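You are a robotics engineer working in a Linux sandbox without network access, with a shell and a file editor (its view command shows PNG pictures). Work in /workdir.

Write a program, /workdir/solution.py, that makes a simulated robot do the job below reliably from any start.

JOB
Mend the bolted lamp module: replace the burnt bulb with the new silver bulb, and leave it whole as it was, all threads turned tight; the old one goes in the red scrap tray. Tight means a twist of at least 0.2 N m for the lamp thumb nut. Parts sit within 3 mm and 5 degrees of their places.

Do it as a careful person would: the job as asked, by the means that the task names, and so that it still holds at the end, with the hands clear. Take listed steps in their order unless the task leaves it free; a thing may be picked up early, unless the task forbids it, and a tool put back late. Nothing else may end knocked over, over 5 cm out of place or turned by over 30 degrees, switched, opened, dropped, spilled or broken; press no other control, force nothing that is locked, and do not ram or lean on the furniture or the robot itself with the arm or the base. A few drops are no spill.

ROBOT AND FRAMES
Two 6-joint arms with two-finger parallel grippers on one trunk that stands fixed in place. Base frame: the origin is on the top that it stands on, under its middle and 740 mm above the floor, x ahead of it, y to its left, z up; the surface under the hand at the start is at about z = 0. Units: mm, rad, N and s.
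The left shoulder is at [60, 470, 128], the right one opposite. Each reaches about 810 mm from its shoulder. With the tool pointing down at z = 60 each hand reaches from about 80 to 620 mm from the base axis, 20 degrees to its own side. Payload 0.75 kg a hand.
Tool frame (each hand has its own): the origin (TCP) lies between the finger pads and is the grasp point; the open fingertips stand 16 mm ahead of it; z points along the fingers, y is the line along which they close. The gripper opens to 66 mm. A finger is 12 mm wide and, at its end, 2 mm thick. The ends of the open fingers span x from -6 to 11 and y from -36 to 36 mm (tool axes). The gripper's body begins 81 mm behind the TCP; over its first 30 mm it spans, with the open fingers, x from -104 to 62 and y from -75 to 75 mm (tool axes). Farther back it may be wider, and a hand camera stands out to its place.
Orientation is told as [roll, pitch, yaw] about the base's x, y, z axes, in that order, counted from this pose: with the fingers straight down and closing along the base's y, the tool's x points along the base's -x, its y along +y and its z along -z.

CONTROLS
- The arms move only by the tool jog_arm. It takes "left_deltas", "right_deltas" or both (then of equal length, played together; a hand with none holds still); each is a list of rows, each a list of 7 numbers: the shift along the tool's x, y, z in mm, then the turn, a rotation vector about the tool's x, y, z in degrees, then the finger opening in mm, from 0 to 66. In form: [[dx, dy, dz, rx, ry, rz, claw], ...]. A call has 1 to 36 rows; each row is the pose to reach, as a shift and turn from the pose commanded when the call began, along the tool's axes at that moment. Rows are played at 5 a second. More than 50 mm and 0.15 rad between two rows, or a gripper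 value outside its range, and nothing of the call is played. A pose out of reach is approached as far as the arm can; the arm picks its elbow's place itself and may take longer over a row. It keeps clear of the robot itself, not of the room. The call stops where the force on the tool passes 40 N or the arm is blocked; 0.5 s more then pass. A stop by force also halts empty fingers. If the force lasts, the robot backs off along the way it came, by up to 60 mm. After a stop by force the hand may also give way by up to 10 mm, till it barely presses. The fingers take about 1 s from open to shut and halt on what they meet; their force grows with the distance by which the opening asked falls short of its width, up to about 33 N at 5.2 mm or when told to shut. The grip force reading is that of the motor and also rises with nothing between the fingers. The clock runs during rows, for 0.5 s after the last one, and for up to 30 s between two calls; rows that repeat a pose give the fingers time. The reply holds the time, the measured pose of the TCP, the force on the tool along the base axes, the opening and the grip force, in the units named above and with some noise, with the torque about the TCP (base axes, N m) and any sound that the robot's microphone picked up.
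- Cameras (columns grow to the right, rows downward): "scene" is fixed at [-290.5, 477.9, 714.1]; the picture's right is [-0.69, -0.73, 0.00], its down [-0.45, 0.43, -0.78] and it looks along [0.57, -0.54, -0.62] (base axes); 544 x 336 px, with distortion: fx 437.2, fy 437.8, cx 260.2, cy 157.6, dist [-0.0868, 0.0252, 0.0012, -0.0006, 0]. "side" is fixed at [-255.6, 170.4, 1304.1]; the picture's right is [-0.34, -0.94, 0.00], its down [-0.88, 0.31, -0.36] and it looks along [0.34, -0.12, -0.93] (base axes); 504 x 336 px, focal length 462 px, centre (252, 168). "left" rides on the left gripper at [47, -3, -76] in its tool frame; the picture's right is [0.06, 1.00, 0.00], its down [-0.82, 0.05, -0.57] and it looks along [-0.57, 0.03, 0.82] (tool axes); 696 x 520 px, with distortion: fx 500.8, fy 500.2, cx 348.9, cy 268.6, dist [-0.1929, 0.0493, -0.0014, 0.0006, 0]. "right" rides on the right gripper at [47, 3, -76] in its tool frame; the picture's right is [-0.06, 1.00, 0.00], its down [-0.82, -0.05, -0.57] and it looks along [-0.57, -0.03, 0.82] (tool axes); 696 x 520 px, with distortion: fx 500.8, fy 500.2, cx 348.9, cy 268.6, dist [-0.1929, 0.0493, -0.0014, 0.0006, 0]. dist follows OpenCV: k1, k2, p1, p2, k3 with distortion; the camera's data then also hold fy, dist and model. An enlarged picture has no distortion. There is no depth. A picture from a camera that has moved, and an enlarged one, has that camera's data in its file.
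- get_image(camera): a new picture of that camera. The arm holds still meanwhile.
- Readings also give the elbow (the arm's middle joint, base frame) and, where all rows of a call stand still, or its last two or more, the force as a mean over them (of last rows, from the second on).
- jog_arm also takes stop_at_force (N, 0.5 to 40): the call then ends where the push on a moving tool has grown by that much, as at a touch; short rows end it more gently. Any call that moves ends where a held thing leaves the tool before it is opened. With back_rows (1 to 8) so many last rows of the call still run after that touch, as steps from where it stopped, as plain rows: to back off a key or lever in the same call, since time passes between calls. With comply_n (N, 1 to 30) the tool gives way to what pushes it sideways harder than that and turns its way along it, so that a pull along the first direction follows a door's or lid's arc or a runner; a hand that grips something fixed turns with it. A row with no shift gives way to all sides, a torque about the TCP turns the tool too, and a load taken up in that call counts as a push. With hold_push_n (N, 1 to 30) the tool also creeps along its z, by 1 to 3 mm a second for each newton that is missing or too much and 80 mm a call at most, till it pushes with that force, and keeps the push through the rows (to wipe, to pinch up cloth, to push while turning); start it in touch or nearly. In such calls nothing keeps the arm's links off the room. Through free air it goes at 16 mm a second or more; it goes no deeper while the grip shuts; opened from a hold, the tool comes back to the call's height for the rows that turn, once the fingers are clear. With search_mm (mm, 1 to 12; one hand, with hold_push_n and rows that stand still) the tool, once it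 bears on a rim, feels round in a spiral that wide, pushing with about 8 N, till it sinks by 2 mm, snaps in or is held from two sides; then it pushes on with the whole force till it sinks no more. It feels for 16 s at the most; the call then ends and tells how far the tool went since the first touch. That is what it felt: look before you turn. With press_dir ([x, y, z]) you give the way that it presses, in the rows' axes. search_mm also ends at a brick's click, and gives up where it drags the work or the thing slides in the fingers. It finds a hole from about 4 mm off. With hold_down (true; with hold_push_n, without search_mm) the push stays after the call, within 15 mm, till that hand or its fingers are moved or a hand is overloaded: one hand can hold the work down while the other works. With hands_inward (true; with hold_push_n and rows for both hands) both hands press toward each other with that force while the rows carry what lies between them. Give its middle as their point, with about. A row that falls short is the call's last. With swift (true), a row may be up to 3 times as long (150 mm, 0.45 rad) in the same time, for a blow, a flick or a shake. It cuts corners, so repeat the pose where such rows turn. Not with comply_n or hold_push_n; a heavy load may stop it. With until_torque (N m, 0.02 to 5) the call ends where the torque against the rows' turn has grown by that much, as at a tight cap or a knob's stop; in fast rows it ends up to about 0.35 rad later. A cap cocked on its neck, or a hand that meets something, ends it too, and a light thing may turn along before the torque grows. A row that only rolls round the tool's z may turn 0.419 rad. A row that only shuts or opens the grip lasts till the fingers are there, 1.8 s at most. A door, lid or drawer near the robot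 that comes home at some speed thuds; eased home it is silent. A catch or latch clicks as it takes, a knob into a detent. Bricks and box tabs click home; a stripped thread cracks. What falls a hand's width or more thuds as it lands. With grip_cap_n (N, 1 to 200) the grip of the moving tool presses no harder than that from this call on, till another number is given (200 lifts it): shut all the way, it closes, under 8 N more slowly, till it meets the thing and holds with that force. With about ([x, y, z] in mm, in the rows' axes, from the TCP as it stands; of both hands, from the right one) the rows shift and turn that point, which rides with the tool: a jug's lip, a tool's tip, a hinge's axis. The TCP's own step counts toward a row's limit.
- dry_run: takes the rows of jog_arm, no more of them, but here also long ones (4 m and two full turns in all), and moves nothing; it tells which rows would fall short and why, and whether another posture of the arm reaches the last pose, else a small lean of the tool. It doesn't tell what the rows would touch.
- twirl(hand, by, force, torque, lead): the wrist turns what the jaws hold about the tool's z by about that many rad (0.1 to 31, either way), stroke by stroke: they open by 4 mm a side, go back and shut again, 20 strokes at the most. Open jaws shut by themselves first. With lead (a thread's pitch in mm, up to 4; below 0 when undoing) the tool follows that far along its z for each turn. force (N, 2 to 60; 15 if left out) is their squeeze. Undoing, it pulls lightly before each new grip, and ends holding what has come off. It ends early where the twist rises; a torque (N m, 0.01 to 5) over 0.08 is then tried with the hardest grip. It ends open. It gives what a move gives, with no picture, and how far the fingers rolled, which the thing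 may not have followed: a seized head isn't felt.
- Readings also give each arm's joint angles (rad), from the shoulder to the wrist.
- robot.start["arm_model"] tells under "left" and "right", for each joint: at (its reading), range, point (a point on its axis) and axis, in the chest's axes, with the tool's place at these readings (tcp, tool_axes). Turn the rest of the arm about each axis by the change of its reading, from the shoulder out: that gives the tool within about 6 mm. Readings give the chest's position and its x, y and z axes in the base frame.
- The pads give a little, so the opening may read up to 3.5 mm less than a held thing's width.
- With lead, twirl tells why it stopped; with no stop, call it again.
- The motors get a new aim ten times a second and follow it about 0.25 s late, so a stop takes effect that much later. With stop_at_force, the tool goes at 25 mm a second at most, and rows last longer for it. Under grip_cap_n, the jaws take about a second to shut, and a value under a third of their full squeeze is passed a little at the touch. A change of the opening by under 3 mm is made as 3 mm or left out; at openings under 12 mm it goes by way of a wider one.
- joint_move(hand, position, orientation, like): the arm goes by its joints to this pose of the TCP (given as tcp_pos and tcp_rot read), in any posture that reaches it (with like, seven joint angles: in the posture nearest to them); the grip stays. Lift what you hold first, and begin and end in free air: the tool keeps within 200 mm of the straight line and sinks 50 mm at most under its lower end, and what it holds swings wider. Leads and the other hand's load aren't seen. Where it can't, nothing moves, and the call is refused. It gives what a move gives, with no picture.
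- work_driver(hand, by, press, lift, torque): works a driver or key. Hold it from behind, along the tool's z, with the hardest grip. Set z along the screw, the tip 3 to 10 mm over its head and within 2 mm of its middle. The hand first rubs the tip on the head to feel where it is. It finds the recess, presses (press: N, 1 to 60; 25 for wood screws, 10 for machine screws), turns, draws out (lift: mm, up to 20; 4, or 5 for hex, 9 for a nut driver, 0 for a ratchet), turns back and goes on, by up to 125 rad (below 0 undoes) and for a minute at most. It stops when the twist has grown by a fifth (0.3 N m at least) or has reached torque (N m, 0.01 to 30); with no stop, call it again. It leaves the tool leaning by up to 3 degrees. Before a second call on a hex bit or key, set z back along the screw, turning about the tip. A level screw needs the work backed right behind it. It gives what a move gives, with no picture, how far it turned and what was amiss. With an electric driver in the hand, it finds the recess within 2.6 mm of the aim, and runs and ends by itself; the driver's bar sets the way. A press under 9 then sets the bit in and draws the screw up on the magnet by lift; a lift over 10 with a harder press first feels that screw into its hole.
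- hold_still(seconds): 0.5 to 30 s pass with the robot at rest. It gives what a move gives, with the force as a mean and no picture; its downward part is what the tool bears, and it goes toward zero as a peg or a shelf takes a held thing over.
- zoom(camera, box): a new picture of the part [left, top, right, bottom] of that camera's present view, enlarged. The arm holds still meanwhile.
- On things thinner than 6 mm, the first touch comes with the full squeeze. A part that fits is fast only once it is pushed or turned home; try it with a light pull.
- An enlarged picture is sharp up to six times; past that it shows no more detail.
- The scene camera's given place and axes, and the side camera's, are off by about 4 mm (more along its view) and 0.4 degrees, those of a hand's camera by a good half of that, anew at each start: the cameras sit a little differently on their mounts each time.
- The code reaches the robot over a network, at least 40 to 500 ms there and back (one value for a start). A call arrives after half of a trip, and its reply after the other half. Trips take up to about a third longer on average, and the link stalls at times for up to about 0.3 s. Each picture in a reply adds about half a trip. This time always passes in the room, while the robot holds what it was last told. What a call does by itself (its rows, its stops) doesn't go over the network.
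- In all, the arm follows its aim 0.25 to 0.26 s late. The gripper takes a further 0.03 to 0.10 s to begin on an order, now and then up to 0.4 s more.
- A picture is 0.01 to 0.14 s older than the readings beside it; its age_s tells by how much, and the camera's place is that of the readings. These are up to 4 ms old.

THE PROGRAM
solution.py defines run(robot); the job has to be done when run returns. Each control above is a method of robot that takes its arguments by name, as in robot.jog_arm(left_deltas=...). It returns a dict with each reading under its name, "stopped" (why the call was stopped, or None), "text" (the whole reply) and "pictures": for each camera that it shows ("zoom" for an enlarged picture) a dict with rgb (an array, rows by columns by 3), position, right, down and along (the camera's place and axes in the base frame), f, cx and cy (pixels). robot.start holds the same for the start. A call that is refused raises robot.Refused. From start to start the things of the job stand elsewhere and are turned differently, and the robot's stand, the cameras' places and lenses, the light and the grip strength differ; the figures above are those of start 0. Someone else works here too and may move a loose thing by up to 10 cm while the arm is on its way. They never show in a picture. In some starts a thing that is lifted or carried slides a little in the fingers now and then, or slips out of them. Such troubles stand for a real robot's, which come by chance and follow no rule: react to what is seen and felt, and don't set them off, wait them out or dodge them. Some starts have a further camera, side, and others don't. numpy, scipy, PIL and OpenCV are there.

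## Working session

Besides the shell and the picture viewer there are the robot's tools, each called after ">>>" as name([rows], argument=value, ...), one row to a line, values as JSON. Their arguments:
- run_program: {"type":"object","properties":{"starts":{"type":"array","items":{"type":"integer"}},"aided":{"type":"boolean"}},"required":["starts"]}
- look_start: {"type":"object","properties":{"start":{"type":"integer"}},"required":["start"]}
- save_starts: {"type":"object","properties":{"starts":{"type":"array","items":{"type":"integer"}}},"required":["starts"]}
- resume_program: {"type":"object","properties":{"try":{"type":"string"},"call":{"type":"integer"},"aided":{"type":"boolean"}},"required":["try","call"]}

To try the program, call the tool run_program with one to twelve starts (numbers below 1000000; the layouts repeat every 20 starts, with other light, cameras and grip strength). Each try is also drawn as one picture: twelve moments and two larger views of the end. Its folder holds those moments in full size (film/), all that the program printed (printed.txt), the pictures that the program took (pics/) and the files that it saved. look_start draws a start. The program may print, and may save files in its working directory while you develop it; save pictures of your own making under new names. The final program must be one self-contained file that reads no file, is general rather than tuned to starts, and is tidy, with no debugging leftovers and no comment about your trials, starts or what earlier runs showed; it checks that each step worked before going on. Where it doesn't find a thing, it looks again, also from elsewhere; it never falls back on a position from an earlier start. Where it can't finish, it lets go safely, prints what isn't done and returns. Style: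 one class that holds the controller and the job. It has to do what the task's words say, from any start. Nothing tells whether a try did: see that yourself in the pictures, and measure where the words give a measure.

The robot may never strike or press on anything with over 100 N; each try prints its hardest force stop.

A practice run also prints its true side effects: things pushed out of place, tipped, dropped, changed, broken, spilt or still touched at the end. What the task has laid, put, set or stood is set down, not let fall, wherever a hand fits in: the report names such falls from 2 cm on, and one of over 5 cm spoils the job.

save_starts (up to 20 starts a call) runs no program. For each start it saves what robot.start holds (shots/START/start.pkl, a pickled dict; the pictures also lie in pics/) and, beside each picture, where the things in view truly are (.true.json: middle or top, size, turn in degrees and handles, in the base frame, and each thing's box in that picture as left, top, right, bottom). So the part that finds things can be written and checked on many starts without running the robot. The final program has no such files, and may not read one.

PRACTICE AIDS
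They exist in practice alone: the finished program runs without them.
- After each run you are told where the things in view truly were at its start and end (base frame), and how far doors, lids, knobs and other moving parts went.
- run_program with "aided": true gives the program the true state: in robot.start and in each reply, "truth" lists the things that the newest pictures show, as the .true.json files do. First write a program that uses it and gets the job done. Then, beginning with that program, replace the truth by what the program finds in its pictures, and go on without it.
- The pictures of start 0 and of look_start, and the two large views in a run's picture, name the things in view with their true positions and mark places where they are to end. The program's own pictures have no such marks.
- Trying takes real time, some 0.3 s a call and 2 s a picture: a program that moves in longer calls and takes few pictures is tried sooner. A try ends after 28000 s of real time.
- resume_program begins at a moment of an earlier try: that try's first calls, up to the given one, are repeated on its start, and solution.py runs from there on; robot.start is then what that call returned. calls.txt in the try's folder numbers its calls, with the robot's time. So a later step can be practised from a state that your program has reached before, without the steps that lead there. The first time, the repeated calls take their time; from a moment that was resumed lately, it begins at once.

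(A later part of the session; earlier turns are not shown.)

```bash
cd /workdir && sed -n 330,780p dev/ctl.py
```

```text
        self.play_rows(arm, [arm.aim] * 2, [opening] * 2)

    def glide(self, arm, *goals, speed=130.0, touching=False):
        """Move the tool through the goals in straight lines, leading each joint by its friction and sag."""
        poses, path = [self.tool(arm)], [arm.q]
        for goal in goals:
            start = poses[-1]
            way = difference(start, goal)
            rows = max(np.linalg.norm(way[:3]) / (speed / 5), np.linalg.norm(way[3:]) / 6, len(goals) == 1)
            for share in np.linspace(0, 1, 1 + int(np.ceil(rows - 0.01)))[1:]:
                poses.append(shifted(start, way * share))
                path.append(self.joints_for(arm, poses[-1], path[-1]))
                if path[-1] is None:
                    raise Setback('a pose is out of reach')
        if len(path) == 1:
            return
        steps = np.diff(path, axis=0)
        heading = np.clip(steps * len(steps) / 0.03, -1, 1)
        gives = [self.give(arm, q) for q in path]
        commands = [q + sag + play * h for q, (sag, play), h in zip(path, gives, np.vstack([heading[:1], heading]))]
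        commands += [commands[-1]] * 2 + [path[-1] + gives[-1][0]]
        aims = [arm.aim]
        for aim in (self.forward(arm, q)[0] for q in commands):
            way = difference(aims[-1], aim)
            count = 1 + int(max(np.linalg.norm(way[:3]) / 48, np.linalg.norm(way[3:]) / 8.3))
            aims += [shifted(aims[-1], way * (k + 1) / count) for k in range(count)]
        stopped = self.play_rows(arm, aims[1:], [arm.grip] * len(aims[1:]))
        if touching:
            return
        if not stopped:
            moved = (np.abs(arm.q - path[max(0, len(path) - 4)]) > 0.1) & (np.abs(heading[-1]) == 1)
            arm.aim = self.forward(arm, commands[-1] - 0.4 * (path[-1] - arm.q) * moved)[0]
        elif stopped != SHORT:
            raise Setback('the arm was stopped on its way')
        elif np.abs(difference(self.tool(arm), poses[-1])).max() > 5:
            arm.barred.append(poses[-1])
            reached = np.argmin(np.abs(path - arm.q).sum(1))
            self.glide(arm, poses[max(0, reached - 2)], speed=50, touching=True)
            raise Setback('the arm cannot get there')

    def settle(self, arm, goal, tolerance=1.0, tries=4):
        """Edge up to a goal close by. A joint that is moved at all jerks, so each try moves as few as will do."""
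        allowed = np.array([tolerance, tolerance, 1.2, 1.0, 1.0, 1.0])

        def outcome(joints):
            change = effect * joints @ np.linalg.lstsq(effect * joints, miss, rcond=None)[0]
            return ((change - miss) ** 2).sum() + ((effect * joints * JERK) ** 2).sum(), change
        for _ in range(tries):
            miss = difference(self.tool(arm), goal) / allowed
            if np.hypot(*miss[:2]) < 1 and np.abs(miss[2:]).max() < 1:
                return
            effect = self.forward(arm, arm.q + arm.error[:6])[1] / allowed[:, None]
            outcomes = [outcome(joints) for joints in product((0, 1), repeat=6) if any(joints)]
            change = min(outcomes, key=lambda pair: pair[0])[1]
            self.glide(arm, shifted(self.tool(arm), change * allowed), speed=50)

    def travel(self, arm, goal):
        """Go to the goal, once the other arm is out of the way."""
        for other in self.arms:
            if other is not arm:
                self.rest(other)
        arm.resting = False
        self.cross(arm, goal)

    def cross(self, arm, goal):
        """Go to the goal up, across and down, bowing round what is too tall to pass over."""
        start, end = stance(self.tool(arm)), stance(goal)
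        legs = 1 + int(max(np.linalg.norm((end - start)[:3]) / 50, np.linalg.norm((end - start)[3:]) / 17))
        load = [carry(arm.hold, arm.held.body['edges'][::10, :3])] if arm.held else []
        bulk = np.vstack([hand_points(OPEN), *load])

        def route(bow):
            stances = [start + (end - start) * share + (bow * np.sin(np.pi * share), 0, 0, 0, 0, 0)
                       for share in np.linspace(0, 1, legs + 1)]
            return [aloft(from_stance(x), arm.held, arm.hold) for x in stances]

        def cost(bow):
            return abs(bow) + self.nearness(np.vstack([carry(T, bulk) for T in route(bow)]))
        self.glide(arm, *route(min((0, -30, 30, -60, -90), key=cost)), goal)

    def rest(self, arm):
        if not arm.resting:
            self.cross(arm, upright((230, 380 * arm.sign, 250)))
            arm.resting = True

    # ------------------------------------------------------------ seeing

    def standing(self):
        """The things that lie at known places."""
        return [part for part in self.things if part.pose is not None and not part.lost and not self.holder(part)]

    def scenery(self, *without):
        """The module and the things that lie at known places, as bodies in the base frame."""
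        return [(BASE, self.module)] * (self.module is not None) + [
            (part.body, part.pose) for part in self.standing() if not any(part is other for other in without)]

    def own_bulk(self):
        """The robot's post and the feet of its arms, as bodies in the base frame."""
        feet = [(arm.pivots[0] + arm.error[6:9]) * (1, 1, 0) for arm in self.arms]
        middle = np.mean([arm.error[6:9] for arm in self.arms], axis=0)
        return [(POST, pose(middle)), *[(ARM_BASE, pose(foot)) for foot in feet]]

    def nearness(self, points):
        """A cost for points of a passing hand that come near the robot itself or an obstacle."""
        return crowding(points, self.own_bulk()) + crowding(points, self.obstacles, 25)

    def label(self, arm, picture):
        """Note on a new picture what is known of its camera's pose, of the hand in it and of the table's colour."""
        held = [(arm.held.body, inv(arm.mount) @ arm.hold)] if arm.held else []
        hand = [(fingers(round(arm.gap)), inv(arm.mount)), *held]
        picture.update(view=inv(self.camera(arm)), hand=hand, table=arm.table_colour)
        return picture

    def snap(self, arm):
        return self.label(arm, self.call('get_image', camera=arm.side)['pictures'][arm.side])

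    def look(self, arm):
        """A new picture, from which the pose of a held part and that of the tool are corrected."""
        picture = self.snap(arm)
        if arm.held:
            self.see_hold(arm, picture)
        if self.module is not None:
            self.see_module(arm, self.label(arm, picture))
        return self.label(arm, picture)

    def whole_module(self):
        return [(BASE, pose())] + [(part.body, part.seat) for part in (self.old_bulb, *self.cover)]

    def see_module(self, arm, picture):
        """Correct the knowledge of the tool's pose by the module's edges. Returns whether they were seen.

        The parts in it make the match sure, but they have some play; the base's own edges then make it exact.
        """
        frame, parts = picture['view'] @ self.module, [part for part in self.standing() if self.seated(part)]
        bodies = [(BASE, pose())] + [(part.body, part.seat) for part in parts]
        blockers = in_the_way(picture, self.scenery(*parts)[1:])
        if arm.placed:
            match = search(picture, bodies, frame, lattice((4, 4, 0, 0, 0, 0), np.ones(6)),
                           (3, 3, 3, 1, 1, 1), blockers, tries=2)
        else:
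            match = search(picture, bodies, frame, lattice((70, 70, 0, 0, 0, 10), (3.5, 3.5, 1, 1, 1, 2.5)),
                           (40, 40, 20, 5, 5, 5), blockers, slack=4, tries=6)
        if match.score < 0.42 or match.score * np.sqrt(match.count) < 3.9:
            return False
        blockers += [(body, frame @ match.move @ T) for body, T in bodies[1:]]
        exact = fit(picture, bodies[:1], frame @ match.move, PLAY, blockers, reach=(3, 2.5))
        doubt = np.linalg.inv(match.information / 9 + 1e-4 * np.eye(6)) + np.diag(PLAY ** 2)
        information = exact.information / 9 + bool(parts) * np.linalg.inv(doubt)
        tool, axes = self.tool(arm), self.module[:3, :3].T
        lever = np.radians(np.cross(np.eye(3), self.module[:3, 3] - tool[:3, 3])).T
        effect = np.block([[axes, axes @ lever], [np.zeros((3, 3)), axes]])
        noise = np.linalg.inv(effect.T @ information @ effect + 1e-4 * np.eye(6)) + np.diag([0.1] * 3 + [0.04] * 3) ** 2
        self.learn_error(arm, self.module @ inv(match.move @ exact.move) @ inv(self.module) @ tool, noise)
        arm.placed = True
        return True

    def see_hold(self, arm, picture):
        """Correct the knowledge of how the part sits in the fingers, in which it may have slid and turned."""
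        part, blockers = arm.held, in_the_way(picture, self.scenery())
        del blockers[1]
        pads = pose((3, 0, PAD))
        frame, bodies = inv(arm.mount) @ pads, [(part.body, inv(pads) @ arm.hold)]
        twist = 2.0 if part.body is BULB else 0.3
        match = search(picture, bodies, frame, lattice((2, 0, 2, 0, 0, 0), (0.5, 1, 1, 1, 1, 1)),
                       (1.5, 1, 1.5, 0.3, 0.7, twist), blockers, tries=2)
        for far in (1, 2):
            wide = search(picture, bodies, frame, far * lattice((9, 0, 12, 0, 24, 0), (0.6, 1, 1.2, 1, 3, 1)),
                          (6 * far, 1, 6 * far, 0.5, 12 * far, 3 * twist), blockers, tries=4 * far)
            if wide.score > match.score + 0.04:
                match = wide
            if match.score > 0.42:
                break
        if match.score > 0.3:
            arm.hold = pads @ match.move @ bodies[0][1]

    def locate(self, picture, part, span):
        """Correct a thing's pose, known within span mm, from a picture. Returns whether it was seen there."""
        frame = pose(middle_of(part))
        bodies, step = [(part.body, inv(frame) @ part.pose)], span / 12 + 0.3
        turn = span if part.period or not stands(part.pose) else 0
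        moves = lattice((span, span, 3 * part.askew, 0, 0, turn), (step, step, 3, 1, 1, 120 / part.reach))
        spread = (span, span, 2, 6, 6, span) if part.askew else (span, span, 1.2, 0.4, 0.4, turn / 2)
        blockers = in_the_way(picture, self.scenery(part))
        match = search(picture, bodies, picture['view'] @ frame, moves, spread, blockers, tries=3)
        if match.score < 0.36 or match.count < 30:
            return False
        part.pose = frame @ match.move @ bodies[0][1]
        part.palette += palette(picture, inside(picture, match))
        return True

    def sight(self, arm, part, span):
        """Look at a thing where it should be."""
        if not self.locate(self.look(arm), part, span):
            self.miss(part)

    @staticmethod
    def miss(part):
        part.lost = True
        raise Setback(f'the {part.name} is not where it should be')

    # ------------------------------------------------------------ searching

    def table_cells(self, arm, picture, bodies):
        """Which cells of the table the picture shows beside these bodies, and which of them look like bare table."""
        points = carry(picture['view'], TABLE)
        seen, colour = within(picture, points), colours(picture, points)
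        seen[seen] = ~hidden(points[seen], in_the_way(picture, bodies + self.own_bulk()), 3.0)
        sample = seen & (self.bare if (seen & self.bare).sum() > 200 else TABLE[..., 0] < 270)
        if sample.sum() >= 200:
            arm.table_colour = picture['table'] = np.median(colour[sample], axis=0)
        off = np.log(colour / arm.table_colour)
        light = off.mean(2)
        return seen, seen & (np.linalg.norm(off - light[..., None], axis=2) < 0.07) & (light > -0.6)

    @staticmethod
    def blobs(seen, bare, reach):
        """The places where something about that large stands amid bare table, the clearest first."""
        inner, outer = disc(reach + 6), disc(reach + 36)
        marks = seen & ~bare
        filled, around = count_around(marks, inner), count_around(seen, outer) - count_around(seen, inner)
        stray = (count_around(marks, outer) - filled) / np.maximum(around, 1)
        merit = (filled / inner.sum() - stray) * (stray < 0.5) * (around > 0.3 * (outer.sum() - inner.sum()))
        peaks = (merit > 0.1) & (merit >= cv2.dilate(merit, disc(reach + 10)))
        return TABLE[peaks][np.argsort(-merit[peaks])][:5]

    def spot(self, arm, picture, bodies, reach, period, others):
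        """The best match for upright bodies among what a picture shows on the table: (score, pose)."""
        view, blockers, best = picture['view'], in_the_way(picture, others), (0.0, None)
        span = 24 + 0.3 * reach
        moves = lattice((span, span, 0, 0, 0, 45), (2.5, 2.5, 1, 1, 1, 250 / reach))
        spread = (60, 60, 3, 1, 1, 90) if arm.placed else (60, 60, 20, 5, 5, 90)
        for place in self.blobs(*self.table_cells(arm, picture, others), reach):
            for yaw in range(0, period, 90):
                frame = pose(place, rot('z', yaw))
                match = search(picture, bodies, view @ frame, moves, spread, blockers, tries=3)
                if match.count > 0.15 * sum(len(body['edges']) for body, _ in bodies) and match.score > best[0]:
                    best = match.score, frame @ match.move
        return best

    def lookouts(self, arm, x):
        views = [upright((x, y * arm.sign, 250), 0, 24) for y in (20, 170, 310)]
        return [view for view in views if self.reaches(arm, view)]

    def find_module(self):
        for x in (200, 260, 160):
            for arm in self.arms:
                for view in self.lookouts(arm, x):
                    self.travel(arm, view)
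                    picture = self.look(arm)
                    score, found = self.spot(arm, picture, self.whole_module(), 90, 180, [])
                    if score > 0.5:
                        found = max(found, spun(found, 180), key=lambda T: fit(
                            picture, self.whole_module(), picture['view'] @ T, np.ones(6), picture['hand']).score)
                        self.module = levelled(found, 0)
                        for part in (self.old_bulb, *self.cover):
                            part.pose = self.module @ part.seat
                        return
        raise RuntimeError('the module was not found')

    def take_bearings(self, arm):
        """Learn the arm's errors from several views of the module."""
        middle, seen = self.module[:3, 3], 0
        views = (230, 30, 0, 18), (200, 60, -40, 10), (170, 0, 35, 5), (230, 80, 0, 0), (200, 120, -60, 0)
        for height, side, yaw, pitch in views:
            for back in (0, 40, 80, 120):
                place = max(middle[0] - 20, 130), middle[1] + (side + back) * arm.sign, height
                view = upright(place, (yaw if back < 40 else -60) * arm.sign, pitch if back < 80 else 0)
                if self.reaches(arm, view):
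                    self.travel(arm, view)
                    seen += self.see_module(arm, self.snap(arm))
                    break
            if seen == 3:
                return
        if not seen:
            raise Setback(f'the {arm.side} hand cannot make out the module')

    def survey(self, arm, x, scores):
        """Map the bare table on the arm's side, and look there for the tray and the new bulb."""
        for view in self.lookouts(arm, x):
            self.travel(arm, view)
            picture = self.look(arm)
            seen, bare = self.table_cells(arm, picture, [])
            self.seen |= seen
            self.bare |= bare
            for part in (self.tray, self.new_bulb):
                bodies = [(part.body, pose())]
                score, found = self.spot(arm, picture, bodies, part.reach, part.period, self.scenery(part))
                if score > scores.get(part.name, 0.5):
                    scores[part.name], part.pose = score, levelled(found, 0)
                    self.locate(picture, part, 2)
                    part.pose = levelled(part.pose, 0)

    def mark_obstacles(self):
        """Whatever is large and no part of the job, and all beyond the mapped table, counts as a tall obstacle."""
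        strange = np.uint8(self.seen & ~self.bare & (table_distance(self.scenery() + self.own_bulk()) > 25))
        strange = cv2.morphologyEx(cv2.morphologyEx(strange, cv2.MORPH_CLOSE, disc(8)), cv2.MORPH_OPEN, disc(8))
        count, labels = cv2.connectedComponents(strange)
        feet = [TABLE[labels == k] for k in range(1, count) if np.ptp(TABLE[labels == k], axis=0).max() > 150]
        feet.append(np.array([(TABLE[self.seen][:, 0].max(), y, 0) for y in (-900, 900)]))
        self.obstacles = [(hull(np.vstack([foot + shift for shift in LEANING])), pose()) for foot in feet]

    def view_of(self, point, heading, arms):
        """One of the arms, and a pose with about that yaw from which it sees the point, beside what it may hold."""
        options = []
        for arm in arms:
            for aim in ((-95, 0, 270), (95, 0, 270)) if arm.held else ((0, -55, 240),):
                for yaw, pitch in product(range(-120, 121, 20), (20, 5, -10, -25)):
                    turn = upright((0, 0, 0), yaw, pitch)
                    view = aloft(shifted(turn, point - carry(turn @ arm.mount, aim)), arm.held, arm.hold)
                    cost = self.stretch(arm, view[:3, 3]) + 150 * arm.resting + 4 * abs(yaw - heading) - 4 * pitch
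                    options.append((cost + 200 * bool(arm.held), (arm, view)))

        def extra(option, _):
            return 20 * self.nearness(carry(option[1], hand_points(OPEN))) if self.reaches(*option) else np.inf
        return cheapest(options, extra)[1]

    def twins(self, part):
        return [other for other in self.standing() if other.name == part.name and other is not part]

    def likely_places(self, picture, part):
        """Where, on the table or on something known, the picture shows a lost thing's colours; the best first."""
        far, others = 900 * RAYS.reshape(-1, 3), self.scenery(part)
        eye, ends = inv(picture['view'])[:3, 3], carry(inv(picture['view']), far)
        x, y, _ = (eye + (ends - eye) * eye[2] / np.maximum(eye[2] - ends[:, 2:], 1)).T
        barred = self.obstacles + self.own_bulk() + [(twin.body, twin.pose) for twin in self.twins(part)]
        like = likeness(picture, part, far) * (1 - 0.6 * hidden(far, in_the_way(picture, others), 1.0))
        like *= within(picture, far) & (x > -120) & (np.abs(y) < 560)
        like *= ~hidden(carry(picture['view'], np.c_[x, y, 0 * x]), in_the_way(picture, barred), 3.0)
        like = like.reshape(RAYS.shape[:2])
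        size, places = (part.reach + part.height / 2) / 500 / RAY_STEP, []
        for _ in range(6):
            around = cv2.GaussianBlur(like, (0, 0), size / 2)
            row, column = np.unravel_index(np.argmax(around), around.shape)
            if around[row, column] < 0.06:
                break
            cv2.circle(like, (int(column), int(row)), round(1.3 * size), 0, -1)
            line = carry(inv(picture['view']), RAYS[row, column] * np.arange(40, 700, 2)[:, None])
            room = np.minimum(line[:, 2], distance(line, others))
            near, hit = np.argmax(room < max(8, 0.4 * part.reach)), np.argmax(room < 0) - max(5, part.height // 5)
            places += [line[k] for k in ((hit, near) if hit - near > 10 else (hit,)) if k > 0]
        return places

    def may_rest(self, part, T, slack):
        """Whether the part can lie in this pose: in touch with the table or with something on it, but not inside it."""
        others, points = self.scenery(part) + self.obstacles, carry(T, part.body['edges'][:, :3])
        room = np.minimum(distance(points, others), points[:, 2] + 8)
        props = distance(np.vstack([carry(B, body['edges'][:, :3]) for body, B in others]), [(part.body, T)])
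        apart = all(np.linalg.norm(carry(T, (0, 0, part.height / 2)) - middle_of(twin)) > 1.5 * part.reach
                    for twin in self.twins(part))
        return apart and np.mean(room < -3) < 0.1 and min(room.min(), points[:, 2].min(), props.min()) < slack

    def sightings(self, picture, part, places):
        """The poses in which a picture may show a lost thing, the likeliest first."""
        view, blockers, found = picture['view'], in_the_way(picture, self.scenery(part)), []
        centre = pose((0, 0, -part.height / 2))
        for place in places:
            frames = [view @ pose(place, turn) @ centre for turn in attitudes(part)]
            for _, T in scan(picture, part.body, frames, 8 + 0.6 * part.reach)[:12]:
                match = fit(picture, [(part.body, centre)], T @ inv(centre), np.full(6, 20), blockers,
                            reach=(10, 6, 4, 2.5, 2.5))
                T = inv(view) @ T @ inv(centre) @ match.move @ centre
                if evidence(picture, part, match) > 1 and self.may_rest(part, T, 12):
                    found.append((evidence(picture, part, match), T))
        distinct = []
        for _, T in sorted(found, key=lambda pair: -pair[0]):
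            if all(np.linalg.norm((T - other)[:3] @ (0, 0, 15, 1)) + np.linalg.norm((T - other)[:3, 3]) > 8
                   for other in distinct):
                distinct.append(T)
        return distinct[:5]

    def confirm(self, part, T, first, second):
        """Check a pose seen in the first picture by the second: (the evidence of both, the pose corrected)."""
        middle = carry(T, (0, 0, part.height / 2))
        a, b = (middle - inv(picture['view'])[:3, 3] for picture in (first, second))
        if a @ b > 0.98 * np.linalg.norm(a) * np.linalg.norm(b):
            return 0.0, T
        frame = pose(middle, Rotation.align_vectors([a], [(0, 0, 1)])[0].as_matrix())
        bodies, others = [(part.body, inv(frame) @ T)], self.scenery(part)
        match = search(second, bodies, second['view'] @ frame, lattice((3, 3, 24, 0, 0, 0), (1.5, 1.5, 1.5, 1, 1, 1)),
                       (2, 2, 12, 6, 6, 6), in_the_way(second, others), tries=3)
        frame = frame @ match.move
        again = fit(first, bodies, first['view'] @ frame, (2, 2, 0.5, 1, 1, 1), in_the_way(first, others))
        merits, T = (evidence(first, part, again), evidence(second, part, match)), frame @ bodies[0][1]
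        return sum(merits) * (min(merits) > 1.5 and self.may_rest(part, T, 4.5)), T

    def hunt(self, part):
        """Find a thing that has fallen or was moved, however it lies now.

        The hands look all over the table, nearest first, and follow up each new lead from two sides.
        """
        last, part.askew = part.pose[:3, 3] * (1, 1, 0), part.body is not TRAY
        stops = [(last + (x, y, 10), -y, 0) for x, y in ((0, 0), (0, 80), (0, -80), (-80, 0), (80, 0))]
        stops += [(point, 0, 0) for point in sorted(SWEEP, key=lambda point: np.linalg.norm(point - last))]
        obvious = [part.pose] + [self.module @ part.seat] * (part.body is not TRAY)
        earlier, leads, best, demand = [], [], (0.0, None), 10.0
        while stops and best[0] < demand:
            point, heading, depth = stops.pop(0)
            arm, view = self.view_of(point, heading, self.arms) or (None, None)
            if not arm:
                continue
            self.travel(arm, view)
            picture = self.look(arm)
            picture['known'] = edge_normals(picture, *outline(picture, in_the_way(picture, self.scenery(part))))
            places = self.likely_places(picture, part)
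            sightings = self.sightings(picture, part, places)
            for other, former in earlier:
                best = max([best, *[self.confirm(part, T, picture, other) for T in sightings + obvious],
                            *[self.confirm(part, T, other, picture) for T in former]], key=lambda pair: pair[0])
            earlier, demand = earlier[-2:] + [(picture, sightings[:2])], max(7, demand - 0.4)
            fresh = [lead for lead in [T[:3, 3] for T in sightings[:1]] + places[:2]
                     if all(np.linalg.norm(lead - other) > 25 + 0.5 * part.reach for other in leads)]
            if fresh and depth < 2 and len(leads) < 16:
                leads.append(fresh[0])
                stops[:0] = [(fresh[0] - 60 * rot('z', yaw)[:, 0], yaw, depth + 1)
                             for yaw in (yaw_of(view) - 60, yaw_of(view) + 60)]
        if best[0] < 4:
            raise RuntimeError(f'the {part.name} was not found')
        alike = [spun(best[1], turn) for turn in range(0, 360, part.period or 360)]
        part.pose = max(alike, key=lambda T: T[:3, 1] @ part.pose[:3, 1])
        part.pose, part.lost = footing(part), False

    # ------------------------------------------------------------ choosing grips and places

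    def hindrance(self, arm, part, tool, opening, *also):
        """A cost for how the hand, beside the part, crowds the table and all else; it must also reach these poses."""
        hand, others = hand_points(opening), self.scenery(part)
        points = carry(tool, hand)
        cost = 100 * (np.maximum(2.4 - 0.09 * hand[:, 2] - points[:, 2], 0) ** 2).sum()
        if cost > BEARABLE or not all(self.reaches(arm, T) for T in (aloft(stand_off(tool)), *also, tool)):
            return np.inf
        edges = np.vstack([carry(T, body['edges'][::3, :3]) for body, T in others])
        return (cost + crowding(points, others + self.own_bulk() + self.obstacles)
                + 10 * crowding(edges, [(HAND, tool)]) + crowding(edges, [(fingers(opening), tool)], 0))

    def awkwardness(self, arm, part, hold, place):
        """A cost for holding the part so at this place."""
        tool = place @ inv(hold)
        return self.hindrance(arm, part, tool, opening_for(part, hold), aloft(tool, part, hold))

    @staticmethod
    def wrist_cost(arm, tool):
        return 0.3 * abs(yaw_of(tool) + 15 * arm.sign)

    def landing(self, arm, part, hold, places, limit=BEARABLE):
        """The best of the (cost, place) pairs for setting down the part held so, with room for its next grip."""
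        def extra(place, limit):
            cost = self.awkwardness(arm, part, hold, place)
            later = [self.awkwardness(arm, part, way, place) for way in next_holds(hold, place) if cost < limit]
            return cost + min(min(later, default=0), 3000)
        options = [(cost + self.wrist_cost(arm, place @ inv(hold)), place) for cost, place in places]
        return cheapest(options, extra, limit)
```

```bash
cd /workdir && sed -n 780,1248p dev/ctl.py
```

```text
        return cheapest(options, extra, limit)

    def destination(self, part):
        """Where the part is to end, in all the turns that will do: (cost, place) pairs."""
        if part is self.old_bulb:
            return [(3 * np.hypot(*shift), levelled(self.tray.pose, 4) @ pose((*shift, 0), rot('z', turn)))
                    for shift in ((0, 0), (20, 0), (-20, 0), (0, 20), (0, -20)) for turn in range(0, 360, 15)]
        return [(300 * (turn == part.period == 180), spun(self.module @ part.seat, turn))
                for turn in range(0, 360, part.period or 15)]

    def plan(self, part, places=()):
        """The arm and the hold with which to take the part, and to get it to one of the places if any are given."""
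        start, ways = footing(part), list(holds(part, self.on_stud(part)))
        ends = np.array([start[:3, 3], *[place[:3, 3] for _, place in places]])
        options = [(cost + self.stretch(arm, ends).max() + 50 * arm.resting + self.wrist_cost(arm, start @ inv(hold)),
                    (arm, hold)) for arm in self.arms for cost, hold in ways]

        def extra(option, limit):
            arm, hold = option
            failures = sum(side == arm.side and np.abs(difference(tool, start @ inv(hold))).max() < 10
                           for side, tool in part.attempts)
            cost = self.awkwardness(arm, part, hold, start) + 150 * failures
            return cost + self.landing(arm, part, hold, places, limit - cost)[0] if places and cost < limit else cost
        return cheapest(options, extra)[1]

    def room(self, part, yaw):
        """For each cell of the table, how much room there is round the part when it stands there with this yaw."""
        clear = np.minimum(table_distance(self.scenery() + self.own_bulk() + self.obstacles),
                           CELL * cv2.distanceTransform(np.uint8(self.bare), cv2.DIST_L2, 5) + 6)
        if part.period == 180 and yaw is not None:
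            return cv2.erode(np.float32(clear), np.ones((1, 15) if yaw % 180 == 0 else (15, 1), np.uint8)) - 26
        return clear - part.reach

    def free_place(self, arm):
        """A place for the held part on the bare table, close to where it belongs, as upright as the hand can get it."""
        part, hold = arm.held, arm.hold
        approach = hold[2, :3]
        sideways = approach[2] > -0.7
        axis = np.array([approach[1], -approach[0], 0]) / max(np.hypot(*approach[:2]), 1e-9)
        leans = [*range(0, part.tipping + 1, 8), 90, 180] if sideways else [0]
        home = self.destination(part)[0][1][:3, 3]
        spots = TABLE[::3, ::3]
        strain = np.maximum(self.stretch(self.arms[int(home[1] < 0)], spots) - 480, 0)
        remoteness = np.linalg.norm(spots - home, axis=2) + 3 * strain
        options = []
        for yaw in (0, 90) if part.period == 180 and not sideways else (None,):
            room = self.room(part, yaw)[::3, ::3]
            cost = remoteness + (12 if sideways else 5) * np.maximum((90 if sideways else 45) - room, 0)
            usable = (room > 12) & (spots[..., 0] > 95) & (self.stretch(arm, spots) < 680)
            options += [(c, (spot, yaw)) for c, spot in zip(cost[usable], spots[usable])]

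        def best_at(option, limit):
            spot, yaw = option
            places = []
            for lean in leans:
                leaning = nudge(np.r_[0, 0, 0, -lean * axis])
                leaning = raised(leaning, -lowest(part.body, leaning))
                turns = range(0, 360, 15) if yaw is None else (yaw, yaw + 180)
                places += [(10 * lean + 600 * (lean > part.tipping), pose(spot, rot('z', turn)) @ leaning)
                           for turn in turns]
            return self.landing(arm, part, hold, places, limit)
        shortlist = sorted(options, key=lambda pair: pair[0])[:200:8 if sideways else 1]
        option = cheapest(shortlist, lambda option, limit: best_at(option, limit)[0])[1]
        if option is None:
            raise Setback(f'there is no free place for the {part.name}')
        return best_at(option, BEARABLE)[1]

    # ------------------------------------------------------------ picking and placing

    def reach_round(self, arm, part, hold):
        """Bring the open fingers round the part, by what the camera shows of it."""
        def goal():
            return footing(part) @ inv(hold)
        planned, arm.grip = goal(), opening_for(part, hold)
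        part.attempts.append((arm.side, planned))
        view = stand_off(planned) @ pose((15, 0, 0))
        self.travel(arm, view if self.reaches(arm, aloft(view)) else stand_off(planned))
        self.sight(arm, part, 14)
        if np.abs(difference(planned, goal())).max() > 6:
            raise Setback(f'the {part.name} has moved')
        self.glide(arm, goal() @ pose((0, 0, -30)), goal(), speed=70)
        self.sight(arm, part, 4)
        self.settle(arm, goal())

    def squeeze(self, arm, part, hold):
        self.jaws(arm, SHUT)
        if not -5 < arm.gap - width_in(part, hold) < 3:
            self.let_go(arm, opening_for(part, hold))
            self.miss(part)
        off = unnudge(inv(self.tool(arm)) @ footing(part) @ inv(hold))
        if by_tab(hold):
            off[3] = -np.degrees(np.arctan(hold[2, 0] / hold[1, 0]))
        if part.body is SLEEVE and hold[2, 2] > 0:
            hold = hold @ END_FOR_END
        pads = pose((0, 0, PAD))
        arm.held, arm.hold = part, pads @ nudge(off * (1, 0, 1, by_tab(hold), 1, 0)) @ inv(pads) @ hold

    def lift(self, arm):
        """Draw the held part straight up, clear of the module, and see how it sits in the fingers."""
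        self.glide(arm, aloft(self.tool(arm), arm.held, arm.hold), speed=45, touching=True)
        self.look(arm)

    def shove(self, part):
        """Push a fallen thing, with the shut fingers, to where it has more room."""
        points = carry(footing(part), part.body['edges'][::3, :3])
        others, middle, options = self.scenery(part) + self.own_bulk() + self.obstacles, points.mean(0), []
        centre = np.r_[middle[:2], max(middle[2] - 5, 4)]
        tilts = [(0, 0)] + [25 * rot('z', heading)[:2, 0] for heading in range(0, 360, 45)]
        for heading in range(0, 360, 15):
            way = rot('z', heading)[:, 0]
            room = [distance(points + far * way, others).min() for far in range(0, 61, 10)]
            behind = centre + (((points - middle) @ way).min() - 12) * way
            if min(room) < min(room[0], 0) - 2:
                continue
            for arm, tilt, yaw in product(self.arms, tilts, range(-120, 121, 30)):
                start = from_stance(np.r_[behind, tilt, yaw]) @ pose((0, 0, -FINGERTIP))
                cost = 20 * max(40 - room[-1], 0) + self.stretch(arm, centre) + abs(yaw) + 8 * np.hypot(*tilt)
                options.append((cost, (arm, [shifted(start, far * way) for far in (0, 35, 70)])))
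        push = cheapest(options, lambda push, _: sum(self.hindrance(push[0], part, T, SHUT) for T in push[1]))[1]
        if push:
            arm, (start, *_, end) = push
            arm.grip, part.attempts = SHUT, []
            self.travel(arm, stand_off(start))
            self.look(arm)
            self.glide(arm, start, end, speed=25, touching=True)
            self.glide(arm, stand_off(self.tool(arm)), speed=50, touching=True)
            part.pose = shifted(part.pose, 0.7 * (end - start)[:3, 3])

    def grip_for(self, part, places=()):
        """The arm and the hold for the part; such that they get it to one of the places, if there are such."""
        plan = (places and stands(part.pose) and self.plan(part, places)) or self.plan(part)
        loose = part.askew and not self.on_stud(part) and not self.seated(part)
        if plan and not (loose and len(part.attempts) % 7 == 6):
            return plan
        part.lost = True
        if loose:
            part.attempts += part.attempts[-1:]
            self.shove(part)
        raise Setback(f'the {part.name} cannot be gripped where it lies')

    def pick(self, part, places=()):
        arm, hold = self.grip_for(part, places)
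        self.reach_round(arm, part, hold)
        if self.on_stud(part):
            self.unscrew(arm, part)
        else:
            self.squeeze(arm, part, hold)
        self.lift(arm)

    def holder(self, part):
        return next((arm for arm in self.arms if arm.held is part), None)

    def release(self, arm):
        part, arm.held = arm.held, None
        part.pose, part.askew, part.fell, part.attempts = self.tool(arm) @ arm.hold, False, False, []
        self.let_go(arm, opening_for(part, arm.hold))

    def let_go(self, arm, opening):
        self.jaws(arm, opening)
        self.glide(arm, stand_off(self.tool(arm)), speed=70)

    def set_down(self, arm, place):
        """Put the held part on the table or in the tray, and see that it stays there."""
        part = arm.held
        self.travel(arm, raised(place, 12) @ inv(arm.hold))
        self.look(arm)
        self.glide(arm, raised(place, -1) @ inv(arm.hold), speed=20, touching=True)
        self.release(arm)
        if lean_of(place) > 20:
            self.miss(part)
        part.pose = levelled(part.pose, lowest(part.body, place))
        self.sight(arm, part, 8)

    def park(self, arm):
        """Put the held part on a free place, once a look from above has shown that it still is free."""
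        for _ in range(3):
            place = self.free_place(arm)
            self.travel(arm, aloft(place @ inv(arm.hold), arm.held, arm.hold))
            seen, bare = self.table_cells(arm, self.look(arm), self.scenery())
            taken = cv2.morphologyEx(np.uint8(seen & ~bare), cv2.MORPH_OPEN, disc(4)) > 0
            self.bare &= ~taken
            if not (taken & (table_distance([(arm.held.body, levelled(place, 0))]) < 12)).any():
                break
        self.set_down(arm, place)

    def fetch(self, part):
        """Get the part in hand, ready for its destination; on the way, stand it up or pass it on if need be."""
        for _ in range(12):
            arm = self.holder(part)
            if not arm:
                self.pick(part, self.destination(part))
                continue
            place = self.landing(arm, part, arm.hold, self.destination(part))[1]
            if place is not None and arm.hold[2, 2] < -0.7 and not by_tab(arm.hold):
                return arm, place
            self.park(arm)
        raise RuntimeError(f'the {part.name} cannot be brought to its place')

    def foot(self, arm):
        """The height of the held part."""
        return (self.tool(arm) @ arm.hold)[2, 3]

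    def pass_ledge(self, arm, seat, ledge):
        """Centre the held part over a ledge and feel past it, trying a little to each side if it catches."""
        def at(height):
            return shifted(seat, (*offset, height - seat[2, 3])) @ inv(arm.hold)
        for offset in ((0, 0), (0, 0), (0.7, 0), (-0.7, 0), (0, 0.7), (0, -0.7)):
            self.glide(arm, at(ledge + 2.5), speed=40, touching=True)
            self.look(arm)
            if self.foot(arm) > ledge + 7:
                break
            self.settle(arm, at(ledge + 2), 0.45, 8)
            self.glide(arm, at(ledge - 4.5), speed=12, touching=True)
            if self.foot(arm) < ledge - 2.2:
                return True
        return False

    def insert(self, arm, seat):
        """Lower the held part over its studs or into its pocket, till it rests."""
        part = arm.held
        rest = raised(seat, THREAD * (part.body is NUT))
        for _ in range(3):
            self.travel(arm, raised(seat, CRUISE + 4 - seat[2, 3]) @ inv(arm.hold))
            self.look(arm)
            self.glide(arm, raised(seat, STUD_TOP + 6 - seat[2, 3]) @ inv(arm.hold), speed=40)
            if all(self.pass_ledge(arm, seat, ledge) for ledge in part.ledges):
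                self.glide(arm, raised(rest, -1) @ inv(arm.hold), speed=25, touching=True)
                self.look(arm)
                if self.foot(arm) < rest[2, 3] + 2:
                    return
            self.lift(arm)
        self.park(arm)
        raise Setback(f'the {part.name} does not go into its place')

    def on_stud(self, part):
        off = inv(self.module @ part.seat) @ part.pose
        return part.body is NUT and np.hypot(*off[:2, 3]) < 3 and abs(off[2, 3]) < 12 and stands(off)

    def seated(self, part, rise=0.0):
        """Whether the part was last seen in its place in the module."""
        off = inv(raised(self.module @ part.seat, rise)) @ part.pose
        turn = (yaw_of(off) + part.period / 2) % part.period - part.period / 2 if part.period else 0
        return np.linalg.norm(off[:3, 3]) < 3 and lean_of(off) < 5 and abs(turn) < 5

    # ------------------------------------------------------------ threads

    def roll(self, arm, *moves, sink=0.0, **options):
        """Turn the wrist alone, sinking by so many mm: each move is (degrees clockwise, opening, degrees a row)."""
        aims, grips, aim = [], [], arm.aim
        for degrees, opening, step in moves:
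            count = max(1, int(np.ceil(abs(degrees) / step)))
            aims += [raised(spun(aim, degrees * (k + 1) / count), -sink * bool(degrees)) for k in range(count)]
            grips += [opening] * count
            aim = aims[-1]
        return self.play_rows(arm, aims, grips, **options)

    @staticmethod
    def over(nut, yaw):
        return upright(nut.pose[:3, 3] + (0, 0, nut.pinches[0] + PAD), yaw)

    def stroke_ends(self, arm, nut):
        """The lowest and highest yaw between which the hand can swing round the nut."""
        free = [yaw for yaw in range(-120, 121, 10) if self.reaches(arm, self.over(nut, yaw))]
        low = max(min(free), min(-90, max(free) - 180))
        return low, min(max(free), low + 180)

    def regrip(self, arm, nut, yaw):
        """Open the fingers, swing round the nut to this yaw and shut them again."""
        self.roll(arm, (0, nut.opening, 1), (yaw_of(self.tool(arm)) - yaw, nut.opening, 23))
        self.settle(arm, self.over(nut, yaw), 1.2, 2)
        self.jaws(arm, SHUT)
        if arm.gap < nut.width - 6:
            self.let_go(arm, nut.opening)
            self.miss(nut)

    def comes_up(self, arm):
        """Pull lightly. If the nut holds, give the pull up again."""
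        aim, tool = arm.aim, self.tool(arm)
        self.glide(arm, raised(tool, 7), speed=35, touching=True)
        if self.tool(arm)[2, 3] - tool[2, 3] > 4:
            return True
        self.play_rows(arm, [aim], [arm.grip])
        return False

    def unscrew(self, arm, nut):
        """Undo the nut, stroke by stroke and slowly at first, till it comes away in the fingers."""
        (low, high), top, turned = self.stroke_ends(arm, nut), nut.seat[2, 3] + THREAD, 0.0
        nut.pose = levelled(nut.pose)
        for stroke in range(40):
            self.regrip(arm, nut, low + 13 * (stroke % 3) * (turned < 100))
            before = yaw_of(self.tool(arm))
            if turned < 100:
                self.roll(arm, (before - high, SHUT, 8), until_torque=0.4)
            else:
                self.roll(arm, (before - high, SHUT, 23))
            swing = yaw_of(self.tool(arm)) - before
            turned += swing
            nut.pose = raised(nut.pose, min(swing / 360, top - nut.pose[2, 3]))
            hold = inv(self.tool(arm)) @ nut.pose
            if nut.pose[2, 3] > top - 1.5 and self.comes_up(arm):
                arm.held, arm.hold = nut, shifted(hold, (0, -hold[1, 3], 0))
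                return
        raise RuntimeError('a thumb nut does not come off')

    def twist(self, arm):
        """The clockwise torque that the wrist's motor gives, friction included."""
        return self.call('hold_still', seconds=0.5)[arm.side + '_ft_torque'][2]

    def run_down(self, arm, nut):
        """Turn the gripped nut down its stud, stroke by stroke, till it bears on the shield."""
        low, high = self.stroke_ends(arm, nut)
        for _ in range(30):
            swing = max(0, yaw_of(self.tool(arm)) - low)
            nut.pose = raised(nut.pose, -min(swing / 360, nut.pose[2, 3] - nut.seat[2, 3]))
            if self.roll(arm, (swing, SHUT, 10), sink=1.5, until_torque=0.1):
                if nut.pose[2, 3] < nut.seat[2, 3] + 1.5:
                    return
            elif swing > 20:
                self.idle_twists.append(self.twist(arm))
            self.regrip(arm, nut, high)
        raise RuntimeError('a thumb nut does not take its thread')

    def tighten(self, arm, nut):
        """Turn the gripped nut on in small steps till it is tight, or as tight as the fingers can get it."""
        low, high = self.stroke_ends(arm, nut)
        friction, most = np.median(self.idle_twists), 0.0
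        for grip in range(8):
            start, twist = self.tool(arm), 0.15
            while yaw_of(self.tool(arm)) > low and np.linalg.norm(difference(start, self.tool(arm))[:2]) < 2.5:
                self.roll(arm, (3 if twist >= 0.15 else 7, SHUT, 4))
                before, twist = twist, self.twist(arm) - friction
                most = max(most, (before + twist) / 2)
                if most > TIGHT:
                    return
            if grip >= 2 and most > TIGHT - 0.06:
                return
            self.regrip(arm, nut, high - 17 * grip)
        raise RuntimeError('a thumb nut does not get tight')

    # ------------------------------------------------------------ the job

    def prepare(self, _):
        if self.module is None:
            self.find_module()
        scores = {}
        for x in (200, 260, 150):
            for arm in sorted(self.arms, key=lambda arm: arm.resting):
                if x == 200:
                    self.take_bearings(arm)
                self.survey(arm, x, scores)
            if len(scores) == 2:
                self.mark_obstacles()
                return
        raise RuntimeError('the new bulb or the scrap tray was not found')

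    def put_aside(self, part):
        if not self.holder(part):
            self.pick(part)
        self.park(self.holder(part))

    def inspect(self, part):
        """Look from above whether a thing is still where it was."""
        arm, middle = min(self.arms, key=lambda arm: arm.resting), middle_of(part)
        view = self.view_of(middle, yaw_of(self.tool(arm)), [arm]) or self.view_of(middle, 0, self.arms)
        if not view:
            raise RuntimeError(f'the {part.name} is out of sight')
        self.travel(*view)
        self.sight(view[0], part, 14)

    def scrapped(self, part):
        place = carry(inv(self.tray.pose), middle_of(part))
        return not self.holder(part) and np.abs(place[:2]).max() < 55 and place[2] < 45

    def scrap(self, part):
        if self.scrapped(part):
            self.inspect(self.tray)
            self.inspect(part)
        if not self.scrapped(part) or (part.fell and len(part.attempts) < 4 and self.plan(part)):
            self.fetch(part)
            self.inspect(self.tray)
            self.set_down(*self.fetch(part))

    def install(self, part):
        if not self.holder(part) and not part.fell and self.seated(part, THREAD * (part.body is NUT)):
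            return
        arm, seat = self.fetch(part)
        self.insert(arm, seat)
        self.release(arm)
        self.sight(arm, part, 4)
        if not self.seated(part, THREAD * (part.body is NUT)):
            raise Setback(f'the {part.name} does not sit in its place')

    def work_nut(self, nut, turn):
        """Grip the nut on its stud, turn it in the given way and see that it is down."""
        if not self.on_stud(nut):
            self.install(nut)
        arm, hold = self.grip_for(nut)
        self.reach_round(arm, nut, hold)
        self.jaws(arm, SHUT)
        turn(arm, nut)
        nut.attempts = []
        self.let_go(arm, nut.opening)
        self.sight(arm, nut, 4)
        if not self.seated(nut):
            raise Setback('a thumb nut is not down on the shield')

    def screw_down(self, nut):
        self.work_nut(nut, self.run_down)

    def make_tight(self, nut):
        self.work_nut(nut, self.tighten)

    def see_through(self, step, part):
        """Do a step; after a setback, find what got lost and begin the step again."""
        for attempt in range(24):
            try:
                for arm in self.arms:
                    if attempt and not arm.held and arm.gap < 30:
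                        self.jaws(arm, 40)
                for lost in self.things:
                    if lost.lost:
                        self.hunt(lost)
                return step(part)
            except Setback as setback:
                reason = setback
        raise RuntimeError(reason)

    def steps(self):
        """The job in its order: (what is to be done, the step, its part)."""
        return [('find the module, the new bulb and the scrap tray', self.prepare, None),
                *[(f'take a {part.name} off', self.put_aside, part) for part in self.cover[::-1]],
                ('put the burnt bulb in the scrap tray', self.scrap, self.old_bulb),
                *[(f'put a {part.name} in its place', self.install, part)
                  for part in (self.new_bulb, *self.cover[:-2])],
                *[(f'{deed} a thumb nut', step, nut) for nut in self.nuts
                  for deed, step in (('start', self.install), ('screw down', self.screw_down))],
                *[('tighten a thumb nut', self.make_tight, nut) for nut in (self.nuts[1], *self.nuts)],
                ('see that the burnt bulb is still in the scrap tray', self.scrap, self.old_bulb)]

    def withdraw(self, arm):
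        """Put down whatever the hand still holds, on a free place or else right below it, and take the hand clear."""
        with suppress(Setback):
            if arm.held:
                self.park(arm)
        with suppress(Setback):
            if arm.held:
                tool = self.tool(arm)
                self.glide(arm, raised(tool, -lowest(arm.held.body, tool @ arm.hold)), speed=15, touching=True)
                self.release(arm)
        with suppress(Setback):
            self.jaws(arm, max(arm.grip, 40))
            self.rest(arm)

    def mend(self):
        left = self.steps()
        try:
            while left:
                self.see_through(*left[0][1:])
                del left[0]
        except Exception as error:
            print(f'Stopped because {error}. Not done: ' + '; '.join(deed for deed, *_ in left) + '.')
        for arm in self.arms:
            self.withdraw(arm)
        if not left:
            print('The lamp module is mended, and the burnt bulb is in the scrap tray.')


def run(robot):
    LampMender(robot).mend()
```

```bash
cd /workdir && cat dev/models.py && cat dev/off.py && cat dev/t16.py && cat dev/e24.py && cat dev/chaos.py dev/e20.py
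```

```text
from vis import *

# ---------------------------------------------------------------- the things, in mm
# The module's frame lies on the table under its middle, y through the studs. A part's lies under its foot.

STUDS = (-42.0, 42.0)
STUD_TOP = 80.5
TAB = 25.0                              # how far the plates' tabs stand from their middle
STUD_LEDGES = (STUD_TOP, 69.0)          # a stud's tip, and the shoulder under its thread


def plate(hole, tab, height):
    """The clamp or the shield: a plate with a middle hole, two stud holes and two tabs to hold it by."""
    gap, under = 0.8 * hole, ring(hole, 0)['edges']
    return join(shape(box((-26, 26), (-53, 53), (0, 2.7))['edges']),
                ring(hole, 2.7), shape(under[np.abs(under[:, :2]).max(1) > gap + 1.5]),
                *[ring(4.05, z, (0, y)) for y in STUDS for z in (0, 2.7)],
                *[slab((-26, 26), (gap * side, 53 * side), (0, 2.7)) for side in (-1, 1)],
                *[slab((gap * side, 26 * side), (-53, 53), (0, 2.7)) for side in (-1, 1)],
                *[box((x - 1, x + 1), (-tab, tab), (2.7, height)) for x in (-TAB, TAB)])


def fence(inner, outer, zs):
    """Four walls round a square."""
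    span = (-outer, outer)
    return join(*[slab(*spans, zs) for side in ((-outer, -inner), (inner, outer))
                  for spans in ((side, span), (span, side))])


BASE = join(
    box((-55, 55), (-85, 85), (0, 5.9), 3, 1.5),
    *[ring(4.2, 8.1, (x, y), 3) for x in (-43, 43) for y in (-73, 73)],
    lines([(-53.5, 45, 6), (-35.9, 45, 6), (-35.9, -45, 6), (-53.5, -45, 6)], 3, False),
    box((-33, 33), (-55, 55), (5.7, 24), 3, 3), slab((-34.5, 34.5), (-26, 26), (6, 21)),
    box((-11.8, 11.8), (-68, -54), (8, 21.9), 3, 1.2), ring(21, 24), fence(25.5, 28, (24, 30)),
    *[join(drum(7.8, (24, 28.7), (0, y), 4), lathe([(3, 28.7), (3, 79.5), (2, STUD_TOP)], (0, y), 1),
           ring(2, STUD_TOP, (0, y), 0.8)) for y in STUDS])
SHIELD = join(plate(11.15, 17.8, 15),
              *[rectangle((-17.1, 17.1), (y - 1.05, y + 1.05), 2.7, 3) for y in (-26, -21, -16, 16, 21, 26)])
CLAMP = plate(21.6, 30, 17)
NUT = join(drum(12.7, (11.1, 22)), drum(6.9, (0, 11.1)), *[ring(3.15, z, step=0.5) for z in (0, 22)])
SLEEVE = join(drum(7.5, (0, 32), step=1), *[ring(3.7, z, step=0.7) for z in (0, 32)])
BULB = join(box((-25, 25), (-25, 25), (0, 5.5)), ring(20, 5.5, step=3),
            lathe([(20, 5.5), (19.5, 12.7), (17.4, 19.9), (14.2, 27.2), (7.9, 34.4)]),
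            drum(8.5, (34.4, 55)), drum(2.9, (55, 58)))
TRAY = join(*[rectangle((-half, half), (-half, half), z, 4)
              for half, z in ((64.1, 0), (61.5, 4), (64.6, 35), (62, 35))],
            fence(62, 64, (0, 35)), slab((-64, 64), (-64, 64), (0, 4)))
POST = join(lathe([(25, 0), (25, 900)]), lathe([(45, 0), (45, 60)]))
ARM_BASE = lathe([(105, 0), (105, 170)])
# The gripper's rail and its two cameras in the tool's frame, with the space that they sweep as the hand comes in.
HAND = join(slab((-35, 35), (-75, 75), (-240, -78)), slab((28, 64), (-13, 13), (-240, -68)),
            slab((-115, -35), (-25, 25), (-240, -90)))
END_FOR_END = pose((0, 0, 32), rot('x', 180))      # leaves a sleeve the same


@lru_cache(None)
def fingers(gap):
    """Both fingers in the tool's frame: their outline near the tips, and their bulk."""
    parts = []
    for side in (-1, 1):
        def at(*points):
            return [(x, side * (y + gap / 2), z) for x, y, z in points]
        bump = [(16 + 11.5 * np.cos(a), y, -50 + 11.5 * np.sin(a))
                for a in np.arange(12) * np.pi / 6 for y in (5.5, 27)]
        parts += [lines(at((8.6, -0.07, 16), (-1.4, -0.14, 16)), 1.0, False),
                  lines(at((-1.4, -0.14, 16), (-23.4, 6.04, -44)), 2.5, False),
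                  lines(at((8.6, 1.29, 16), (17.15, 22.08, -29)), 2.5, False),
                  hull(at((8.4, 0.1, 15.8), (-1.2, 0.1, 15.8), (8.4, 1.1, 15.8), (-1.2, 1.1, 15.8), (16.9, 4.9, -29),
                          (16.9, 21.8, -29), (-29, 8, -60), (-29, 36, -60), (20, 8, -60), (20, 34, -60))),
                  hull(at(*bump, (20, 5.5, -75), (20, 45, -75), (0, 45, -60)))]
    return join(*parts)


@lru_cache(None)
def hand_points(gap):
    """Points on the outside of the fingers, the camera, the gripper's body and the wrist, in the tool's frame."""
    finger = [(x, gap / 2 + 1.5 + 0.46 * up, 16 - up)
              for up in range(0, 67, 6) for x in (-1.5 - 0.37 * up, 8.5 + 0.25 * up)]
    body = [(55, 10, -75), (62, 10, -85), (-60, 22, -100), (-104, 22, -102), (-115, 22, -125),
            *[(x, y, -100) for x in (-25, 25) for y in (40, 75)],
            *[(x, 32, z) for x in (-32, 32) for z in (-190, -240)]]
    return np.array([(x, side * y, z) for side in (-1, 1) for x, y, z in finger + body])
# offline access to a run's log with the present code
import sys,os,pickle; sys.path.insert(0,'/workdir/dev')
src=''.join(l for f in('vis','models','ctl','devlib') for l in open(f'/workdir/dev/{f}.py') if not l.startswith(('from vis','from models','from ctl')))
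exec(compile(src,'sol','exec'),globals())
_OUT.append(sys.stdout)
from mont import mont
def logof(run):
    f=open(f'/workdir/runs/{run}/log.pkl','rb'); L=[]
    try:
        while 1: L.append(pickle.load(f))
    except (EOFError,pickle.UnpicklingError): pass
    return L[0] if isinstance(L[0],list) else L
def entry(e):
    m=revive(e['state']); p=dict(e['pic']); p['rgb']=cv2.imdecode(e['jpg'],1); m.truth=e['truth']
    for a in m.arms:
        if not hasattr(a,'table_colour'): a.table_colour=np.ones(3)
    a=[a for a in m.arms if a.side==e['side']][0]
    return m,a,m.label(a,p)
def overlay(p,bodies,blockers=(),s=1,im=None,col=(0,0,255)):
    if im is None: im=cv2.resize(p['rgb'][:,:,::-1],None,fx=s,fy=s,interpolation=cv2.INTER_CUBIC)
    if bodies:
      for u,v in project(p,outline(p,bodies,blockers)[0]): cv2.circle(im,(int(round(((u+.5)*s-.5)*8)),int(round(((v+.5)*s-.5)*8))),6,col,-1,cv2.LINE_AA,3)
    return im
def belief(m,arm,p,s=1):
    b=in_the_way(p,m.scenery()); return overlay(p,b[1:],b[:1],s)
from off import *
import time
np.set_printoptions(precision=1)
L=logof('031_start312'); last=None
for k,e in enumerate(L):
    if not 240<e['call']<460: continue
    m,a,p=entry(e)
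    if a.held and last is None:
        m.see_hold(a,p); part=a.held; t=time.process_time()
        place=m.free_place(a); a.held=None; part.pose=place; part.askew=True; part.attempts=[]
        r=m.plan(part)
        print(k,e['call'],'pitch',round(180-lean_of(a.hold)),'place',place[:3,3],round(lean_of(place)),'next',r and (r[0].side,round(180-lean_of(r[1]))),round(time.process_time()-t,1))
        last=1
    elif not a.held: last=None
@guarded
def run(robot):
    go_on(robot,[('031_start303',378)],1)
RNG=np.random.default_rng(0); CHAOS=dict(p=0.5,done=set(),once=True)
_cross=M.cross
def cross(self,arm,goal):
    part=arm.held
    far=np.linalg.norm(goal[:2,3]-self.tool(arm)[:2,3])
    if part and far>60 and id(part) not in CHAOS['done'] and RNG.random()<CHAOS['p']:
        CHAOS['done'].add(id(part))
        a,b=stance(self.tool(arm)),stance(goal); u=RNG.uniform(0.1,0.9)
        _cross(self,arm,aloft(from_stance(a+(b-a)*u),part,arm.hold))
        d=(b-a)[:3]*(1,1,0); d=d/np.linalg.norm(d)
        arm.held=None
        self.play_rows(arm,[shifted(arm.aim,d*k*15) for k in (1,2,3)],[part.width+10]*3)
        part.pose=self.tool(arm)@arm.hold; part.fell=True
        self.play_rows(arm,[arm.aim]*3,[0]*3)
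        print('   !! CHAOS drop',part.name,part.pose[:3,3])
        self.miss(part)
    _cross(self,arm,goal)
M.cross=cross
@guarded
def run(robot):
    global RNG
    RNG=np.random.default_rng(int(abs(robot.start['left_tcp_pos'][0])*10))
    all_steps(LampMender(robot),0,14)
```

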